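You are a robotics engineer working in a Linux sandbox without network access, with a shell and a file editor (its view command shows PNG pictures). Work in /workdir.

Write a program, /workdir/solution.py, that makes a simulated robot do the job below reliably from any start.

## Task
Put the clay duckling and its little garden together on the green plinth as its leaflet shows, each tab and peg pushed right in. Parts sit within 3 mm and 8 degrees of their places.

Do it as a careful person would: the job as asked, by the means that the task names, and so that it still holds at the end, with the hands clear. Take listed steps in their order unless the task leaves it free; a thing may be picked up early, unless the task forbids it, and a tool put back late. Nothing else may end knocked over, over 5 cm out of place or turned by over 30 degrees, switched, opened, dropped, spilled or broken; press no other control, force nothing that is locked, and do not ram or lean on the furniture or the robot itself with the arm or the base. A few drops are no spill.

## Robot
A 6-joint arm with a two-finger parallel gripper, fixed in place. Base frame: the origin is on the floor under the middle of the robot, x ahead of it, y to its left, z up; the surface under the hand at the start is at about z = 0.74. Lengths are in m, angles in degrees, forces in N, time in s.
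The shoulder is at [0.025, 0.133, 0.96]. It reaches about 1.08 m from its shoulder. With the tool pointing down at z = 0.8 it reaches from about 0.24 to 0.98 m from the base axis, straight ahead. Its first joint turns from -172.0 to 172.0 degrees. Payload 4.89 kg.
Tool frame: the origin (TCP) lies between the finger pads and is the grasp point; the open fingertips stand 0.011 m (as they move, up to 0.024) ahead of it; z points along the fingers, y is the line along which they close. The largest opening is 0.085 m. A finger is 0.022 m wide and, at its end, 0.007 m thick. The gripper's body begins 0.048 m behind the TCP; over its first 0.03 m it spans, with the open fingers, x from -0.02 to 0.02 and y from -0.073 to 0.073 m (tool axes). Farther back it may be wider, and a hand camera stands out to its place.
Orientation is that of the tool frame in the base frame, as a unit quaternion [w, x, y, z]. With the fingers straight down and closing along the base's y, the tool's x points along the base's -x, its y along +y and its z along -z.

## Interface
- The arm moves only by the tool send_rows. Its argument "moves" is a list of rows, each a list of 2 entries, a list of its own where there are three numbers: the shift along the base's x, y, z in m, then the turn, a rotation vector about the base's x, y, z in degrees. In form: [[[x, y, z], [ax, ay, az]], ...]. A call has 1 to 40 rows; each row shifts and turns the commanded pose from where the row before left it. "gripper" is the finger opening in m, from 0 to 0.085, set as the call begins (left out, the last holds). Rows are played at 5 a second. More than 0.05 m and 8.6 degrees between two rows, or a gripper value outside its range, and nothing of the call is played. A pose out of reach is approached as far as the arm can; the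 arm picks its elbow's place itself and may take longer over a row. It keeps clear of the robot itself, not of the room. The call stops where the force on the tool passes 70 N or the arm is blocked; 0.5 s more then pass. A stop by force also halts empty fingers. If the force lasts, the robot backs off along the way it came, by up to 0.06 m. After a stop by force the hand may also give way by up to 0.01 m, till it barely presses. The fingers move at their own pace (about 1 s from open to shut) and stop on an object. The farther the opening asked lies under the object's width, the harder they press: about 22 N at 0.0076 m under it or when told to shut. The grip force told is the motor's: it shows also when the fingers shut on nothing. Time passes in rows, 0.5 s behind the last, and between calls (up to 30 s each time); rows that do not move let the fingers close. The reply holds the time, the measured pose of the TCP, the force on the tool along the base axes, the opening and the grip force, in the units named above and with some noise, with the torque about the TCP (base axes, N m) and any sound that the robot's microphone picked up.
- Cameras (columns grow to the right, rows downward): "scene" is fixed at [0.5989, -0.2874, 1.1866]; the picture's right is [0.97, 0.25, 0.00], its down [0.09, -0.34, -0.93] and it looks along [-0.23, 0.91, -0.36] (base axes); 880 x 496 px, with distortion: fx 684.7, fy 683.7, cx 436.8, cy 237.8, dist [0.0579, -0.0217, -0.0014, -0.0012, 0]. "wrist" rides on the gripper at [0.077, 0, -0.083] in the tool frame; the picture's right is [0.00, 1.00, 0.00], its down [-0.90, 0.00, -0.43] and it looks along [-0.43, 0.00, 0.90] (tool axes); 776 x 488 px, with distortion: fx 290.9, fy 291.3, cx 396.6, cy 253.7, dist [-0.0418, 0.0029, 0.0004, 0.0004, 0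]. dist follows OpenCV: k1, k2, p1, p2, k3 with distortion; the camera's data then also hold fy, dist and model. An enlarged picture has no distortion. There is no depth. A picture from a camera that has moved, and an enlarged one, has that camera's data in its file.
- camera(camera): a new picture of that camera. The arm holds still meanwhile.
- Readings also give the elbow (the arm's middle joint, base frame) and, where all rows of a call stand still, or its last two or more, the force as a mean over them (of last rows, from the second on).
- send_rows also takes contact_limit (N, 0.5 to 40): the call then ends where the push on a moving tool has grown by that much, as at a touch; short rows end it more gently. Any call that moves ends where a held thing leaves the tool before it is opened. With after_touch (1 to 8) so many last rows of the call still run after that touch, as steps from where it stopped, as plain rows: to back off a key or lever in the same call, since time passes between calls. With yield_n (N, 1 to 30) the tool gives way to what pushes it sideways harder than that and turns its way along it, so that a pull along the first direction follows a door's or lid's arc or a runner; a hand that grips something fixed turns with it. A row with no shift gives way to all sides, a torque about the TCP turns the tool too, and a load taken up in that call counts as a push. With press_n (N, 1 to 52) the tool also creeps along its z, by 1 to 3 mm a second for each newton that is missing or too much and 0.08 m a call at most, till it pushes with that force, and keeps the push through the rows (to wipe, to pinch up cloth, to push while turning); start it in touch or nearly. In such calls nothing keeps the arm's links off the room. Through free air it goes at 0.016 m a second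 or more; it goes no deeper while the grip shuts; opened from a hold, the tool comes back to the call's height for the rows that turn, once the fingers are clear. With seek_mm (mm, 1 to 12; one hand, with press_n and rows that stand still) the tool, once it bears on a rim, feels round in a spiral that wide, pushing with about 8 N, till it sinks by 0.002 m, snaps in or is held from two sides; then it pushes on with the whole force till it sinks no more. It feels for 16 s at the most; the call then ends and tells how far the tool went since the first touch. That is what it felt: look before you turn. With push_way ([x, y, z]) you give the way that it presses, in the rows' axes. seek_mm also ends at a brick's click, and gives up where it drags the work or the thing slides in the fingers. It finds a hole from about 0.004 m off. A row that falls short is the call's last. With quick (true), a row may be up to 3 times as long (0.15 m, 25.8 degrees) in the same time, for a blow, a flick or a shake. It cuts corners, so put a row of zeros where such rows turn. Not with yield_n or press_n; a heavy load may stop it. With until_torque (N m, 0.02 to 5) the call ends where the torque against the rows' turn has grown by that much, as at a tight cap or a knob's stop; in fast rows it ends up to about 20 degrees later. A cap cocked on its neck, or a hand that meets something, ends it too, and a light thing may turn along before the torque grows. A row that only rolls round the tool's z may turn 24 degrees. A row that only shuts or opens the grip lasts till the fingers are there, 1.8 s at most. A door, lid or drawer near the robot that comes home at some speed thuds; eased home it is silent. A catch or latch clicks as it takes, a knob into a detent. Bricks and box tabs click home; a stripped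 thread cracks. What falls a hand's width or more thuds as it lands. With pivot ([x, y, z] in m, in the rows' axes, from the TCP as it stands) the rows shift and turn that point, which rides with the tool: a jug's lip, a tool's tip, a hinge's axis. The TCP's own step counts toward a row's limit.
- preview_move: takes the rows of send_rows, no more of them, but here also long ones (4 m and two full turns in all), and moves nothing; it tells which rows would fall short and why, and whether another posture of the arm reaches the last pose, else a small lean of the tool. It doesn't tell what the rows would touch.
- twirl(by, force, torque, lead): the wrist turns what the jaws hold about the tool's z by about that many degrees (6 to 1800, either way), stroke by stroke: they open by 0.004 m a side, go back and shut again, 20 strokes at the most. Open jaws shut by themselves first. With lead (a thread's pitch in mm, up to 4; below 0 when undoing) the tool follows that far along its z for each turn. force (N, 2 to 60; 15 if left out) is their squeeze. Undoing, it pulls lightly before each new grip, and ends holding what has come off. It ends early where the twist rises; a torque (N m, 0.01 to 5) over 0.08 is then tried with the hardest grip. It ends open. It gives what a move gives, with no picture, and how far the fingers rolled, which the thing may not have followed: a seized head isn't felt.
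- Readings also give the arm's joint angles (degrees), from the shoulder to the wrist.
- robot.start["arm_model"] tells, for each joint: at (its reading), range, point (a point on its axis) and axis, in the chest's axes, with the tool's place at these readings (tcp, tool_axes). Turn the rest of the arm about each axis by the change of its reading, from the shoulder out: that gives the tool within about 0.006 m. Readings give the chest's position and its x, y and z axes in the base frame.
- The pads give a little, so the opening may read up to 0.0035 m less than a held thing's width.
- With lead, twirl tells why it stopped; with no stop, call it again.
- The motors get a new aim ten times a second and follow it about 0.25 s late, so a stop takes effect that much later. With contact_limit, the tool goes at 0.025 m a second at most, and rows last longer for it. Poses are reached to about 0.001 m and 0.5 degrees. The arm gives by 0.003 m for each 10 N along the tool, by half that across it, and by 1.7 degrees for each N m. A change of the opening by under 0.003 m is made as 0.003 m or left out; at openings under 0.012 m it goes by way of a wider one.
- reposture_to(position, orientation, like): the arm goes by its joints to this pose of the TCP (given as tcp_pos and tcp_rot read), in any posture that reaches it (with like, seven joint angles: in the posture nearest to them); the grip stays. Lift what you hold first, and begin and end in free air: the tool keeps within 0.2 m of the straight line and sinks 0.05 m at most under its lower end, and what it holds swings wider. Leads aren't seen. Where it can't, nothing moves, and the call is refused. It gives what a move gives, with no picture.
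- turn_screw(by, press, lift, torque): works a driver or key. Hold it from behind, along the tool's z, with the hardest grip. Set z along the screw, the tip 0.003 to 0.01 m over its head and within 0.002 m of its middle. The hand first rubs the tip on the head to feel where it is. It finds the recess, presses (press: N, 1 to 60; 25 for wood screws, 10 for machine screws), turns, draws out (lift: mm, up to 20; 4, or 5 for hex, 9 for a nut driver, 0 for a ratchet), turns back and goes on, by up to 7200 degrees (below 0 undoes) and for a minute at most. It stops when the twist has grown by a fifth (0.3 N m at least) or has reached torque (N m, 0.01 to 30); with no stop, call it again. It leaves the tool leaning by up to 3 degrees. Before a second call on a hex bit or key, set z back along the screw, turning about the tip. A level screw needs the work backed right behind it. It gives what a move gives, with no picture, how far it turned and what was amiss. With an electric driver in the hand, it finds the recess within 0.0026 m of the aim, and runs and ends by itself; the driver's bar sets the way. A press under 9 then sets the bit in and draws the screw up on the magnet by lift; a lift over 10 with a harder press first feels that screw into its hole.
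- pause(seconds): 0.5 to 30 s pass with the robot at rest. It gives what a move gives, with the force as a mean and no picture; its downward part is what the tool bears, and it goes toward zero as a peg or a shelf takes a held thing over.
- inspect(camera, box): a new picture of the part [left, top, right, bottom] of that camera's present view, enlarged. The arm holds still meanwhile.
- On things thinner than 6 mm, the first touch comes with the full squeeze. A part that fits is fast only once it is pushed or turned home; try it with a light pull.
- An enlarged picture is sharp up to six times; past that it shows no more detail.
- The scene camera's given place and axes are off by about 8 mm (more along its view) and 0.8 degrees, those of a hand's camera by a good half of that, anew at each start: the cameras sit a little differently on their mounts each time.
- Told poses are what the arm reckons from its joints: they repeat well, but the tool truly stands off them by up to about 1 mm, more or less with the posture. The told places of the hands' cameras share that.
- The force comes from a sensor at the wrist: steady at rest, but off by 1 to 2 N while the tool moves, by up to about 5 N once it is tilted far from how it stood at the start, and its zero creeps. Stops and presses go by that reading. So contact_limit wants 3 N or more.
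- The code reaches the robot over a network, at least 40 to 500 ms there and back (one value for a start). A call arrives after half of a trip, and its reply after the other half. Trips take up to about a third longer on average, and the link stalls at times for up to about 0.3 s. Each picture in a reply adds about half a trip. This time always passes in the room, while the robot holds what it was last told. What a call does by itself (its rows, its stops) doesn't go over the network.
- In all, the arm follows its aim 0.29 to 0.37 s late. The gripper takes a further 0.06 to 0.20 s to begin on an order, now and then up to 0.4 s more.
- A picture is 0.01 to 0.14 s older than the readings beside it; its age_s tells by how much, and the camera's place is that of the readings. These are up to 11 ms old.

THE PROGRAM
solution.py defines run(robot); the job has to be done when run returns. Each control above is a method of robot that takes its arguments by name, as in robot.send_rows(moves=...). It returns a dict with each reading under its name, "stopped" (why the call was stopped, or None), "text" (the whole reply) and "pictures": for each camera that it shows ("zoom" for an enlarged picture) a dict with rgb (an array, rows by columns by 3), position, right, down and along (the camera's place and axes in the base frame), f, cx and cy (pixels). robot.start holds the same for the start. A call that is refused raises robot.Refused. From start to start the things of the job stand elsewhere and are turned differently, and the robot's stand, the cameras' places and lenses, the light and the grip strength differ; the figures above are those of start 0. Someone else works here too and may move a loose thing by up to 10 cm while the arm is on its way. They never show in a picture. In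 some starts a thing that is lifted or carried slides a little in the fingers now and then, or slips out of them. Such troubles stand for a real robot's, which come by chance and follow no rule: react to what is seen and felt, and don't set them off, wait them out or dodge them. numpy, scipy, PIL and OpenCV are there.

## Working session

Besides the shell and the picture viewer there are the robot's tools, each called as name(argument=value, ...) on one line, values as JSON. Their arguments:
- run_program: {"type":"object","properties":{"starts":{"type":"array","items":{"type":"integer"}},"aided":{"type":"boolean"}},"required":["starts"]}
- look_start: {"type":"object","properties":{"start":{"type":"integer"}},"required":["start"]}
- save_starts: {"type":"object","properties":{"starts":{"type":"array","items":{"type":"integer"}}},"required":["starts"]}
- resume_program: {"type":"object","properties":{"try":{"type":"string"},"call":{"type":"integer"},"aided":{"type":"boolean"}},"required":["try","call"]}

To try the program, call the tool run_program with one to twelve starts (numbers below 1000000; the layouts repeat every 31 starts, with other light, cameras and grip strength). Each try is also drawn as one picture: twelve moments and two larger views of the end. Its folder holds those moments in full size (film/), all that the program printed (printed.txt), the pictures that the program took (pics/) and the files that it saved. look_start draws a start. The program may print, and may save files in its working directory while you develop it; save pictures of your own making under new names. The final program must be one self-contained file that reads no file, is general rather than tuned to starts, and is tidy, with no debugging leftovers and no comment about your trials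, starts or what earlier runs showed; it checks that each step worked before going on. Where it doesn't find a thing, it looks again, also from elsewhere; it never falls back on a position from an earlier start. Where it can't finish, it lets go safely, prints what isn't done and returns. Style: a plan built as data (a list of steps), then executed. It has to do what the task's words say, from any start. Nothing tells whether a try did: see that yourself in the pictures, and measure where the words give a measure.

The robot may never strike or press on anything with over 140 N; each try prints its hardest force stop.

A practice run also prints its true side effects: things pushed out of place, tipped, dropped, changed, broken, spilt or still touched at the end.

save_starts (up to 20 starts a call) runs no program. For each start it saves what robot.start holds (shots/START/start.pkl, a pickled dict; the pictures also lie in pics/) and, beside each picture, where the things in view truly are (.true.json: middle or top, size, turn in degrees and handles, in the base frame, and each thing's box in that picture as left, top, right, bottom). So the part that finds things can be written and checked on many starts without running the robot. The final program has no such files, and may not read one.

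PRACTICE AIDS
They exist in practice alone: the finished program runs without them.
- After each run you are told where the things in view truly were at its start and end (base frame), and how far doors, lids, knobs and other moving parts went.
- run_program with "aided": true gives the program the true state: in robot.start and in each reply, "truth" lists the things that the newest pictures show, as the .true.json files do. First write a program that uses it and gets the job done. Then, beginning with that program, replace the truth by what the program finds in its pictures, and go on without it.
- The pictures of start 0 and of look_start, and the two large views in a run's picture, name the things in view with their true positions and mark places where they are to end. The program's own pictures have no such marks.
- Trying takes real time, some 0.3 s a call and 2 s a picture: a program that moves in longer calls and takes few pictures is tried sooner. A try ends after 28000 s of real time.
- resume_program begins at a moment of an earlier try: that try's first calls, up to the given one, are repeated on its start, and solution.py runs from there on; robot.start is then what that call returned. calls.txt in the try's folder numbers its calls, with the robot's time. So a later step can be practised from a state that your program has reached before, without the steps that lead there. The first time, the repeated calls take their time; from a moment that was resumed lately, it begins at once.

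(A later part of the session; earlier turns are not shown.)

```bash
cd /workdir && ls -la . src dev runs && wc -l src/*.py dev/*.py
```

```text
.:
total 80
drwxr-xr-x  8 agent agent  4096 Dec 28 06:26 .
drwxr-xr-x 22 root  root   4096 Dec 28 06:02 ..
drwxr-xr-x  2 agent agent  4096 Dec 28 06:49 dev
drwxr-xr-x  2 agent agent  4096 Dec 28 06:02 pics
drwxr-xr-x 15 agent agent  4096 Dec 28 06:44 runs
drwxr-xr-x 18 agent agent  4096 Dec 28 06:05 shots
-rw-r--r--  1 agent agent 44568 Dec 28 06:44 solution.py
drwxr-xr-x  2 agent agent  4096 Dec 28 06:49 src
drwxr-xr-x  3 agent agent  4096 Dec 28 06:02 start0

dev:
total 108
drwxr-xr-x 2 agent agent 4096 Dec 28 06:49 .
drwxr-xr-x 8 agent agent 4096 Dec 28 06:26 ..
-rw-r--r-- 1 agent agent 1424 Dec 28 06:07 base0.py
-rw-r--r-- 1 agent agent  364 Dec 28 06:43 build.py
-rw-r--r-- 1 agent agent 2655 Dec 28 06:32 exp_base.py
-rw-r--r-- 1 agent agent  457 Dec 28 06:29 fit_beak.pkl
-rw-r--r-- 1 agent agent  369 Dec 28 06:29 fit_bobble.pkl
-rw-r--r-- 1 agent agent  425 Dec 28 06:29 fit_body.pkl
-rw-r--r-- 1 agent agent  449 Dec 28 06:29 fit_collar.pkl
-rw-r--r-- 1 agent agent  433 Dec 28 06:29 fit_egg.pkl
-rw-r--r-- 1 agent agent  690 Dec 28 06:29 fit_foot.pkl
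-rw-r--r-- 1 agent agent  433 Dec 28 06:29 fit_hat.pkl
-rw-r--r-- 1 agent agent  409 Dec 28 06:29 fit_head.pkl
-rw-r--r-- 1 agent agent  457 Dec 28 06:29 fit_tail.pkl
-rw-r--r-- 1 agent agent  457 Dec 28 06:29 fit_toadstool.pkl
-rw-r--r-- 1 agent agent  473 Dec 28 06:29 fit_tulip.pkl
-rw-r--r-- 1 agent agent  626 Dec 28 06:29 fit_wing.pkl
-rw-r--r-- 1 agent agent 3465 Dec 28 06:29 fitparts.py
-rw-r--r-- 1 agent agent 1764 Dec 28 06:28 fitplinth.py
-rw-r--r-- 1 agent agent 2190 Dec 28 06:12 kin0.py
-rw-r--r-- 1 agent agent  440 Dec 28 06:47 mat0.pkl
-rw-r--r-- 1 agent agent  907 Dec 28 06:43 mock.py
-rw-r--r-- 1 agent agent  278 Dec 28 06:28 mount0.pkl
-rw-r--r-- 1 agent agent 6037 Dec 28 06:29 params.py
-rw-r--r-- 1 agent agent 1014 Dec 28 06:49 replay.py
-rw-r--r-- 1 agent agent 1706 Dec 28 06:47 tools.py

runs:
total 60
drwxr-xr-x 15 agent agent 4096 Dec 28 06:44 .
drwxr-xr-x  8 agent agent 4096 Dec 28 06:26 ..
drwxr-xr-x  3 agent agent 4096 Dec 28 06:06 002_start1
drwxr-xr-x  4 agent agent 4096 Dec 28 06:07 003_start0
drwxr-xr-x  4 agent agent 4096 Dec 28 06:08 004_start0
drwxr-xr-x  4 agent agent 4096 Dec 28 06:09 005_start0
drwxr-xr-x  4 agent agent 4096 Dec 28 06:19 006_start0
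drwxr-xr-x  4 agent agent 4096 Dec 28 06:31 007_start0
drwxr-xr-x  4 agent agent 4096 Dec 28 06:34 008_start0
drwxr-xr-x  4 agent agent 4096 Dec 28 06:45 009_start0
drwxr-xr-x  4 agent agent 4096 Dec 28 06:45 009_start1
drwxr-xr-x  4 agent agent 4096 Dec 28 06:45 009_start12
drwxr-xr-x  4 agent agent 4096 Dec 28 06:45 009_start2
drwxr-xr-x  4 agent agent 4096 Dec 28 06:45 009_start6
drwxr-xr-x  4 agent agent 4096 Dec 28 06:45 009_start9

src:
total 92
drwxr-xr-x 2 agent agent  4096 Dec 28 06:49 .
drwxr-xr-x 8 agent agent  4096 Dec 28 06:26 ..
-rw-r--r-- 1 agent agent  2883 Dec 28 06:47 a_head.py
-rw-r--r-- 1 agent agent  1582 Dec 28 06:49 b0_paint.py
-rw-r--r-- 1 agent agent  6888 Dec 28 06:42 b_shape.py
-rw-r--r-- 1 agent agent  8711 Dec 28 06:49 c_kit.py
-rw-r--r-- 1 agent agent  8597 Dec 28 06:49 d_vision.py
-rw-r--r-- 1 agent agent  7571 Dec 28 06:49 e_search.py
-rw-r--r-- 1 agent agent  4293 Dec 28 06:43 f_kin.py
-rw-r--r-- 1 agent agent  4030 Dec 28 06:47 g_room.py
-rw-r--r-- 1 agent agent  4424 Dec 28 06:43 h_arm.py
-rw-r--r-- 1 agent agent 13674 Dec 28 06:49 i_shop.py
  102 src/a_head.py
   33 src/b0_paint.py
  132 src/b_shape.py
  165 src/c_kit.py
  164 src/d_vision.py
  153 src/e_search.py
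   78 src/f_kin.py
   79 src/g_room.py
   91 src/h_arm.py
  232 src/i_shop.py
   28 dev/base0.py
    6 dev/build.py
   34 dev/exp_base.py
   50 dev/fitparts.py
   27 dev/fitplinth.py
   49 dev/kin0.py
   16 dev/mock.py
   89 dev/params.py
   14 dev/replay.py
   35 dev/tools.py
 1577 total
```

```bash
cd /workdir && cat src/a_head.py src/b0_paint.py src/b_shape.py src/c_kit.py
```

```text
"""Builds the clay duckling and its garden on the green plinth, in the order of the leaflet.

Every part is known by its shape.  Shapes are fitted to the edges in the pictures, on the table
and again in the hand; grips and arm paths are chosen against a model of all that stands around;
each part is then felt into its hole, pushed home and checked by sight.

Poses are 4 x 4 matrices in the base frame (m).  The kit's measures are written in mm.
"""
import copy
import itertools
from collections import namedtuple
from functools import cached_property

import cv2
import numpy as np
from scipy.spatial import ConvexHull
from scipy.spatial.distance import cdist
from scipy.spatial.transform import Rotation

MM = 1e-3
X, Y, Z = np.eye(3)


# ---------------------------------------------------------------- geometry

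def unit(v):
    v = np.asarray(v, float)
    return v / np.maximum(np.linalg.norm(v, axis=-1, keepdims=True), 1e-12)


def pose(rotation=None, at=(0, 0, 0)):
    T = np.eye(4)
    if rotation is not None:
        T[:3, :3] = rotation
    T[:3, 3] = at
    return T


def shift(v):
    return pose(None, v)


def turn(axis, degrees, about=(0, 0, 0)):
    R = Rotation.from_rotvec(unit(axis) * np.radians(degrees)).as_matrix()
    return pose(R, np.asarray(about) - R @ about)


def inv(T):
    return np.linalg.inv(T)


def frames(y, z, at):
    """A stack of poses with these z axes and origins, and y axes as near to the given ones as can be."""
    x = unit(np.cross(y, z))
    T = np.tile(np.eye(4), (*x.shape[:-1], 1, 1))
    T[..., :3, 0], T[..., :3, 1], T[..., :3, 2], T[..., :3, 3] = x, np.cross(unit(z), x), unit(z), at
    return T


def apply(T, points):
    """The points as moved by a pose, or by each of a stack of poses."""
    return points @ T[..., :3, :3].swapaxes(-1, -2) + (T[:3, 3] if T.ndim == 2 else T[:, None, :3, 3])


def rotvec(R):
    return Rotation.from_matrix(R[:3, :3]).as_rotvec()


def nudge(x):
    """The pose for six small numbers: a shift and a rotation vector."""
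    return pose(Rotation.from_rotvec(x[3:]).as_matrix(), x[:3])


def angle(a, b):
    return np.degrees(np.arccos(np.clip(unit(a) @ unit(b), -1, 1)))


def turn_between(A, B):
    return np.degrees(np.linalg.norm(rotvec(A[:3, :3].T @ B[:3, :3])))


def heading(degrees):
    a = np.radians(degrees)
    return np.stack([np.cos(a), np.sin(a), 0 * a], -1)


def bearing(v):
    return np.degrees(np.arctan2(v[1], v[0]))


def align(a, b):
    """The least rotation that takes direction a to direction b."""
    axis = np.cross(unit(a), unit(b))
    if np.linalg.norm(axis) < 1e-9:
        axis = np.cross(a, X if abs(unit(a)[0]) < 0.9 else Y)
    return turn(axis, angle(a, b))


def ball_points(n):
    k = np.arange(n) + 0.5
    z, a = 1 - 2 * k / n, np.pi * (1 + 5 ** 0.5) * k
    return np.c_[np.sqrt(1 - z * z) * np.cos(a), np.sqrt(1 - z * z) * np.sin(a), z]


# ---------------------------------------------------------------- colours

# (red - green, blue - green) as shares of the sum of the three, and how far they stray
PAINTS = {
    'white': ((0.040, -0.037), 0.028), 'wood': ((0.110, -0.115), 0.040), 'green': ((-0.080, -0.210), 0.045),
    'orange': ((0.330, -0.215), 0.065), 'red': ((0.510, -0.030), 0.085), 'yellow': ((0.150, -0.350), 0.065),
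    'blue': ((-0.130, 0.140), 0.050), 'pink': ((0.210, 0.040), 0.045), 'mint': ((-0.070, -0.040), 0.035),
    'purple': ((0.170, 0.240), 0.075), 'leaf': ((-0.190, -0.330), 0.090), 'belly': ((0.090, -0.240), 0.050),
    'mat': ((-0.205, -0.015), 0.055), 'block': ((0.148, -0.125), 0.040), 'dark': ((0, 0), 10.0),
}
PAINT_NAMES = list(PAINTS)
PAINT_HUE = np.array([hue for hue, _ in PAINTS.values()])
PAINT_SPREAD = np.array([spread for _, spread in PAINTS.values()])
OUTLINE, CREASE, MARK = 0, 1, 2


def hue_of(rgb):
    total = rgb.sum(-1, keepdims=True) + 6
    return (rgb[..., [0, 2]] - rgb[..., 1:2]) / total


def likeness(hue, paint):
    """How much the hues look like the paints (given by number), from 0 to 1."""
    off = ((hue - PAINT_HUE[paint]) ** 2).sum(-1) / PAINT_SPREAD[paint] ** 2
    return 1 / (1 + off * off / 4)


def painted(hue, paint):
    """Where the hues look like that paint, and more so than like any ground that they may lie on."""
    off = {p: np.linalg.norm(hue - np.float32(PAINTS[p][0]), axis=-1) for p in {paint, 'wood', 'block', 'mat', 'green'}}
    return (off[paint] < 1.5 * PAINTS[paint][1]) & (off[paint] <= np.min(list(off.values()), axis=0))


# ---------------------------------------------------------------- shapes

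def lathe(profile, n=24):
    """Corners of a turned piece from its (radius, height) pairs."""
    a = np.arange(n) * 2 * np.pi / n
    return np.vstack([np.c_[r * np.cos(a), r * np.sin(a), np.full(n, z)] for r, z in profile])


def blob(centre, radii, n=160):
    return ball_points(n) * radii + centre


def prism(*levels):
    """Corners of a piece with a rectangular section from its (width, thickness, height) levels."""
    return np.array([[sx * w / 2, sy * t / 2, z] for w, t, z in levels
                     for sx, sy in ((1, 1), (-1, 1), (-1, -1), (1, -1))], float)


def circle(x, y, z, radius, n=16):
    return lathe([(radius, z)], n) + [x, y, 0]


def slot(width, thickness, n=4):
    corners = prism((width, thickness, 0))
    return np.vstack([np.linspace(a, b, n, endpoint=False) for a, b in zip(corners, np.roll(corners, -1, 0))])


def on_ball(outline, frame, centre, radius):
    """An outline, carried along the frame's z onto a ball: its points and their normals."""
    p, d = apply(frame, outline) - centre, frame[:3, 2]
    along = p @ d
    p = p + np.outer(np.sqrt(radius ** 2 - (p * p).sum(1) + along ** 2) - along, d)
    return p + centre, unit(p)


class Shape:
    """Convex pieces (paint, corners) and marks on them (paint, outline, normals), given in mm."""

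    def __init__(self, pieces, marks=()):
        self.corners, self.planes, self.balls, self.paints, self.skin, rows = [], [], [], [], [], []
        count = 0
        for paint, corners in pieces:
            corners = np.asarray(corners, float) * MM
            hull = ConvexHull(corners)
            normals = hull.equations[:, :3]
            faceted = len(corners) <= 12
            for k in range(3):
                a, b = hull.simplices[:, (k + 1) % 3], hull.simplices[:, (k + 2) % 3]
                other = hull.neighbors[:, k]
                keep = (other > np.arange(len(other))) & ((normals * normals[other]).sum(1) < 0.99999)
                n1, n2 = normals[keep], normals[other[keep]]
                rows.append(np.c_[a[keep] + count, b[keep] + count, n1, n2, unit(n1 + n2),
                                  np.tile([PAINT_NAMES.index(paint), CREASE if faceted else OUTLINE], (keep.sum(), 1))])
            middle = (corners.min(0) + corners.max(0)) / 2
            self.corners.append(corners)
            self.planes.append(np.unique(hull.equations.round(7), axis=0))
            self.balls.append(np.r_[middle, np.linalg.norm(corners - middle, axis=1).max()])
            self.paints.append(paint)
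            self.skin.append((corners[hull.simplices], normals))
            count += len(corners)
        self.points = np.vstack(self.corners)
        self.marks = [(paint, np.asarray(line) * MM, np.broadcast_to(normals, np.shape(line)))
                      for paint, line, normals in marks]
        for paint, line, normals in self.marks:
            a = np.arange(len(line))
            b = np.roll(a, -1)
            out = np.cross(line[b] - line[a], normals)
            out *= np.sign((out * (line - line.mean(0))).sum())
            rows.append(np.c_[a + count, b + count, normals, normals, unit(out),
                              np.tile([PAINT_NAMES.index(paint), MARK], (len(a), 1))])
            count += len(line)
        self.vertices = np.vstack([self.points] + [line for _, line, _ in self.marks])
        edges = np.vstack(rows)
        self.ends, self.paint, self.kind = edges[:, :2].astype(int), edges[:, 11].astype(int), edges[:, 12]
        self.left, self.right, self.out = edges[:, 2:5], edges[:, 5:8], edges[:, 8:11]
        self.low, self.high = self.points.min(0), self.points.max(0)
        self.middle = (self.low + self.high) / 2
        self.radius = np.linalg.norm(self.points - self.middle, axis=1).max()

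    def depth(self, points):
        """About how far the points lie outside the shape (negative inside)."""
        return np.min([(points @ p[:, :3].T + p[:, 3]).max(1) for p in self.planes], axis=0)

    def speckle(self, count):
        """Points spread over the surface, with their normals, paints and shares of the area."""
        triangles, normals = (np.concatenate([s[k] for s in self.skin]) for k in range(2))
        paints = np.concatenate([np.full(len(s[1]), PAINT_NAMES.index(p)) for s, p in zip(self.skin, self.paints)])
        areas = np.linalg.norm(np.cross(*(triangles[:, k] - triangles[:, 0] for k in (1, 2))), axis=1) / 2
        rng = np.random.default_rng(0)
        k = rng.choice(len(areas), 12 * count, p=areas / areas.sum())
        points = (triangles[k] * rng.dirichlet([1, 1, 1], len(k))[:, :, None]).sum(1)
        outside = self.depth(points) > -0.05 * MM
        points, k = points[outside], k[outside]
        chosen, gap = [0], np.full(len(points), np.inf)
        while len(chosen) < count:
            gap = np.minimum(gap, np.linalg.norm(points - points[chosen[-1]], axis=1))
            chosen.append(gap.argmax())
        k = k[chosen]
        return points[chosen], normals[k], paints[k], np.full(count, areas.sum() * outside.mean() / count)

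    def beads(self, skin):
        """Balls (centre, radius) that together enclose the points on its surface, and little more."""
        inside = np.stack(np.meshgrid(*[np.linspace(a, b, 17) for a, b in zip(self.low, self.high)]), -1).reshape(-1, 3)
        inside = np.vstack([inside] + [np.linspace(c[0], c.mean(0), 2) for c in self.corners] + [skin])
        reach = 1.3 * MM - 1.12 * self.depth(inside)
        apart = np.linalg.norm(inside[reach > 0, None] - skin, axis=2)
        covers, left, beads = apart < reach[reach > 0, None], np.ones(len(skin), bool), []
        while left.mean() > 0.005:
            k = (covers & left).sum(1).argmax()
            beads.append([*inside[reach > 0][k], apart[k, covers[k]].max()])
            left &= ~covers[k]
        return np.array(beads)

    def hides(self, eye, points):
        """Which of the points lie in or behind the shape, seen from the eye (all in its frame)."""
        rays = points - eye
        length = np.linalg.norm(rays, axis=1)
        rays = rays / length[:, None]
        hidden = np.zeros(len(points), bool)
        for planes, ball in zip(self.planes, self.balls):
            along = rays @ (ball[:3] - eye)
            miss = ((ball[:3] - eye) ** 2).sum() - along ** 2
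            near = np.flatnonzero((miss < ball[3] ** 2) & (along - ball[3] < length) & ~hidden)
            if len(near):
                slope = rays[near] @ planes[:, :3].T
                t = -(planes[:, :3] @ eye + planes[:, 3] + 0.03 * MM) / np.where(abs(slope) < 1e-9, 1e-9, slope)
                enter = np.where(slope < -1e-9, t, 0).max(1)
                leave = np.where(slope < -1e-9, np.inf, t).min(1)
                hidden[near] = (enter < leave) & (enter < length[near] - 0.6 * MM)
        return hidden


# ---------------------------------------------------------------- the kit

def tab(length):
    return 'wood', prism((5.4, 1.7, 0), (9, 4, 3), (9, 4, length))


def peg(length):
    return 'wood', lathe([(1.3, 0), (2.55, 3), (2.55, length)], 12)


def rounded(width, depth, radius, z):
    quarter = np.radians(np.linspace(0, 90, 7))
    return np.vstack([np.c_[sx * (width / 2 - radius) + radius * np.cos(quarter + k * np.pi / 2),
                            sy * (depth / 2 - radius) + radius * np.sin(quarter + k * np.pi / 2), np.full(7, z)]
                      for k, (sx, sy) in enumerate(((1, 1), (-1, 1), (-1, -1), (1, -1)))])


def cut_ball(radius, middle, top):
    a = np.linspace(np.arcsin(-middle / radius), np.arcsin((top - middle) / radius), 15)
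    return lathe(list(zip(radius * np.cos(a), middle + radius * np.sin(a))), 40)


def facing(azimuth, elevation, origin):
    """A frame whose z looks that way and whose x is level."""
    return shift(origin) @ turn(Z, azimuth + 90) @ turn(X, 90 - elevation)


def post_hole(top):
    return [('dark', slot(10.6, 6.6) + [0, 0, top], Z), ('dark', slot(10.6, 6.6), -Z)]


def across(width, z, y=0, bearings=(0,)):
    """Pairs of opposite points at which a part can be gripped."""
    return [np.outer([-0.5, 0.5], heading(a)) * width + [0, y, z] for a in bearings]


class Part:
    """A part of the kit.  Its z points out of its hole, its x along the width of its tab.

    It fits its place in so many turns about z; rests are the ways up in which it lies still.
    """

    def __init__(self, name, paint, pieces, marks=(), grips=(), turns=1, rests=()):
        self.name, self.paint, self.shape = name, paint, Shape(pieces, marks)
        self.grips, self.rests = np.array(grips) * MM, unit(np.reshape(rests, (-1, 3)))
        self.turns = np.array([turn(Z, 360 * k / turns) for k in range(turns)])
        self.round = turns > 2

    @cached_property
    def beads(self):
        return self.shape.beads(self.shape.speckle(300)[0])

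    @cached_property
    def spots(self):
        """Points on its surface and on its marks, with their normals, paints and areas."""
        spots = self.shape.speckle(300)
        for paint, line, normals in self.shape.marks:
            points = (line[::len(line) // 4] + line.mean(0)) / 2
            more = points, np.tile(unit(normals.mean(0)), (4, 1)), [PAINT_NAMES.index(paint)] * 4, [25 * MM ** 2] * 4
            spots = [np.concatenate(pair) for pair in zip(spots, more)]
        return spots

    def turn_between(self, A, B):
        return angle(A[:3, 2], B[:3, 2]) if self.round else min(turn_between(A, B @ S) for S in self.turns)


class Thing:
    """A part somewhere in the room, with how well it matched the pictures and whether it was seen from near."""

    def __init__(self, part, T):
        self.part, self.pose, self.score, self.doubt, self.near = part, T, 0, None, False

    @property
    def middle(self):
        return apply(self.pose, self.part.shape.middle)

    def hides(self, eye, points):
        rays = points - eye
        share = np.clip(rays @ (self.middle - eye) / (rays * rays).sum(1), 0, 1)
        hidden = np.linalg.norm(eye + share[:, None] * rays - self.middle, axis=1) < self.part.shape.radius
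        if hidden.any():
            back = inv(self.pose)
            hidden[hidden] = self.part.shape.hides(apply(back, eye), apply(back, points[hidden]))
        return hidden


ALL_ROUND = range(0, 180, 15)
FOOT_HOLES = [shift([side * 17, -26, 22]) @ turn(Z, side * 16) for side in (-1, 1)]
PEG_HOLES = {'toadstool': (-56, -30, 22), 'egg': (56, -30, 22), 'tulip': (58, 42, 22)}
BODY_HOLES = [facing(90, 39, (0, 0, 20)), facing(0, 34.5, (0, 0, 20)), facing(180, 34.5, (0, 0, 20))]
BEAK_HOLE = facing(-90, 0, (0, 0, 18))
POST_TOP = 123

PLINTH = Part('plinth', 'green', [
    ('green', np.vstack([rounded(154, 116, 16, z) for z in (0, 22)])),
    ('wood', prism((10, 6, 22), (10, 6, POST_TOP - 4), (6, 2.5, POST_TOP)) + [0, 10, 0])],
    [('dark', circle(*at, 2.9), Z) for at in PEG_HOLES.values()]
    + [('dark', apply(hole, slot(9.7, 4.7)), Z) for hole in FOOT_HOLES] + [('green', rounded(154, 116, 16, 22), Z)])
FOOT = Part('foot', 'orange', [
    tab(15), ('orange', blob([0, 3.2, 16.9], [6.9, 7.8, 6.7])), ('orange', blob([0, -5.5, 17.6], [10.7, 8.4, 6.4])),
    ('orange', blob([0, -10.5, 17.1], [5.4, 4.7, 4.7], 80)),
    *[('orange', blob([x, -7.8, 16.5], [5.2, 5.4, 5.2], 80)) for x in (-6.4, 6.4)]],
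    grips=across(23.2, 16.8, -7.3) + across(26.2, 17, -2.1, [90]), rests=[(0, 0.7, 0.71)])
TULIP = Part('tulip', 'purple', [
    peg(13), ('leaf', lathe([(5.7, 12), (6.1, 13.4), (3.2, 16.7)])), ('leaf', lathe([(2.7, 13), (2.7, 38)], 12)),
    ('purple', lathe([(2.9, 36.8), (7.6, 40.3), (9, 46.7), (8.4, 52.5), (6.3, 56)]))],
    grips=across(17.6, 47), turns=24, rests=[(0, 1, 0.07)])
EGG = Part('egg', 'mint', [
    peg(13), ('mint', lathe([(6, 12.2), (9.6, 15.8), (11, 23.3), (9.1, 32.1), (4.9, 38), (2.1, 40)]))],
    grips=across(22, 23), turns=24, rests=[(0, 1, 0.19)])
TOADSTOOL = Part('toadstool', 'red', [
    peg(13), ('belly', lathe([(6.2, 11.9), (7.1, 15.2), (5.8, 32)])),
    ('red', lathe([(12.2, 31), (13.6, 34.4), (10.7, 41.1), (7, 43.8), (2, 45)]))],
    grips=across(27, 34.4) + across(13, 21), turns=24, rests=[(0, 1, 0.39)])
BODY = Part('body', 'white', [('white', cut_ball(26.7, 23, 46))],
            post_hole(46) + [('dark', *on_ball(slot(9.7, 4.4), hole, (0, 0, 23), 26.7)) for hole in BODY_HOLES]
            + [('belly', *on_ball(circle(0, 0, 0, 9.6), facing(-90, -6, (0, 0, 23)), (0, 0, 23), 26.7))],
            grips=across(53.2, 23, 0, ALL_ROUND), rests=[Z])
TAIL = Part('tail', 'white', [
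    tab(18), ('white', lathe([(2.4, 14.9), (4.3, 15.9), (6.2, 17.8), (7.3, 20.9), (7.5, 24.5), (6.2, 29.2),
                              (4.2, 34), (3, 36.9), (1.8, 38.3), (0.5, 38.8)]))],
    grips=across(15, 23.5, 0, ALL_ROUND), turns=2, rests=[(0, 0.97, 0.24)])
WING = Part('wing', 'white', [
    tab(18), ('white', blob([0, 0, 28], [11.5, 6.5, 13.5])), ('white', blob([0, 0, 40.3], [3.5, 3.5, 5.8], 60)),
    *[('white', blob([x, 0, 37.1], [3.1, 3.4, 5.7], 60)) for x in (-7.9, 7.9)]],
    grips=across(23, 28.5), turns=2, rests=[(0, 1, 0.12)])
COLLAR = Part('collar', 'blue', [
    ('blue', lathe([(19, 0), (19, 5.4), (17.3, 7.8)], 32)), ('blue', blob([0, -21, 2.8], [3.4, 3.1, 3.5], 60)),
    *[('blue', blob([x, -19.9, 2.8], [7.5, 3.9, 5], 60)) for x in (-6.6, 6.6)]],
    post_hole(7.8), grips=across(38, 4, 0, ALL_ROUND), rests=[Z])
HEAD = Part('head', 'white', [('white', cut_ball(21.3, 17.1, 36))],
            post_hole(36) + [('dark', *on_ball(slot(9.6, 4.2), BEAK_HOLE, (0, 0, 17.1), 21.3))]
            + [('dark', *on_ball(circle(0, 0, 0, 2.2, 8), facing(a, 26, (0, 0, 17.1)), (0, 0, 17.1), 21.8))
               for a in (-119, -61)],
            grips=across(42.4, 17.5, 0, ALL_ROUND), rests=[Z])
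BEAK = Part('beak', 'yellow', [
    tab(15), ('yellow', lathe([(2.7, 13.7), (6.1, 14.4), (8.1, 15.8), (9.4, 18), (9.5, 20.5), (8.9, 24),
                               (7.7, 27.4), (5.2, 29.4), (1.9, 30.8)]) * [1, 0.64, 1])],
    grips=across(19, 20.3), turns=2, rests=[(0, 0.97, 0.22)])
HAT = Part('hat', 'red', [
    ('red', lathe([(21.1, 0), (22, 1.8), (21.2, 3.8)], 32)), ('yellow', lathe([(15, 3), (15, 8.3)], 32)),
    ('red', lathe([(14.5, 3), (14, 19), (13.3, 20.4), (9, 23)], 32))],
    [('dark', circle(0, 0, 23, 2.8), Z)], grips=across(28.6, 13), turns=24, rests=[Z])
BOBBLE = Part('bobble', 'pink', [peg(9), ('pink', blob([0, 0, 15.5], [8.6, 8.6, 8.5], 240))],
              grips=across(17.2, 15.5), turns=24, rests=[(0, 0.89, 0.46)])
LOOSE_PARTS = [FOOT, TULIP, EGG, TOADSTOOL, BODY, TAIL, WING, COLLAR, HEAD, BEAK, HAT, BOBBLE]


def board(name, paint, width, depth, height):
    top = slot(width, depth, 1) + [0, 0, height]
    return Part(name, paint, [(paint, prism((width, depth, 0), (width, depth, height)))], [(paint, top, Z)], turns=2)


TABLE = 0.74
MAT = Part('mat', 'mat', [('mat', prism((640, 300, -0.2), (640, 300, 0)))])
BLOCKS = [board('slotted block', 'block', 180, 116, 20), board('drilled block', 'block', 204, 56, 20)]
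LEAFLET = Part('leaflet', 'white', [('white', prism((420, 1, 0), (420, 1, 300)))])
LEAN = turn(X, -30) @ shift([0, 0, 5 * MM])
# low and high corners in the mat's frame (m): two walls, then the other kit with its leaflet
FURNITURE = np.array([[[-1, -2, -1], [-0.333, 2, 2]], [[-2, 0.36, -1], [2, 1, 2]],
                      [[0.36, -0.145, -1], [1, 0.15, 0.025]], [[0.39, -0.135, -1], [1, 0.15, 0.09]],
                      [[0.57, -0.1, -1], [1, 0.4, 0.3]], [[0.43, 0.16, -1], [1, 0.4, 0.3]]])
WORK_AREA = np.array([[-0.334, -0.42, -1], [0.385, 0.35, 1]])
```

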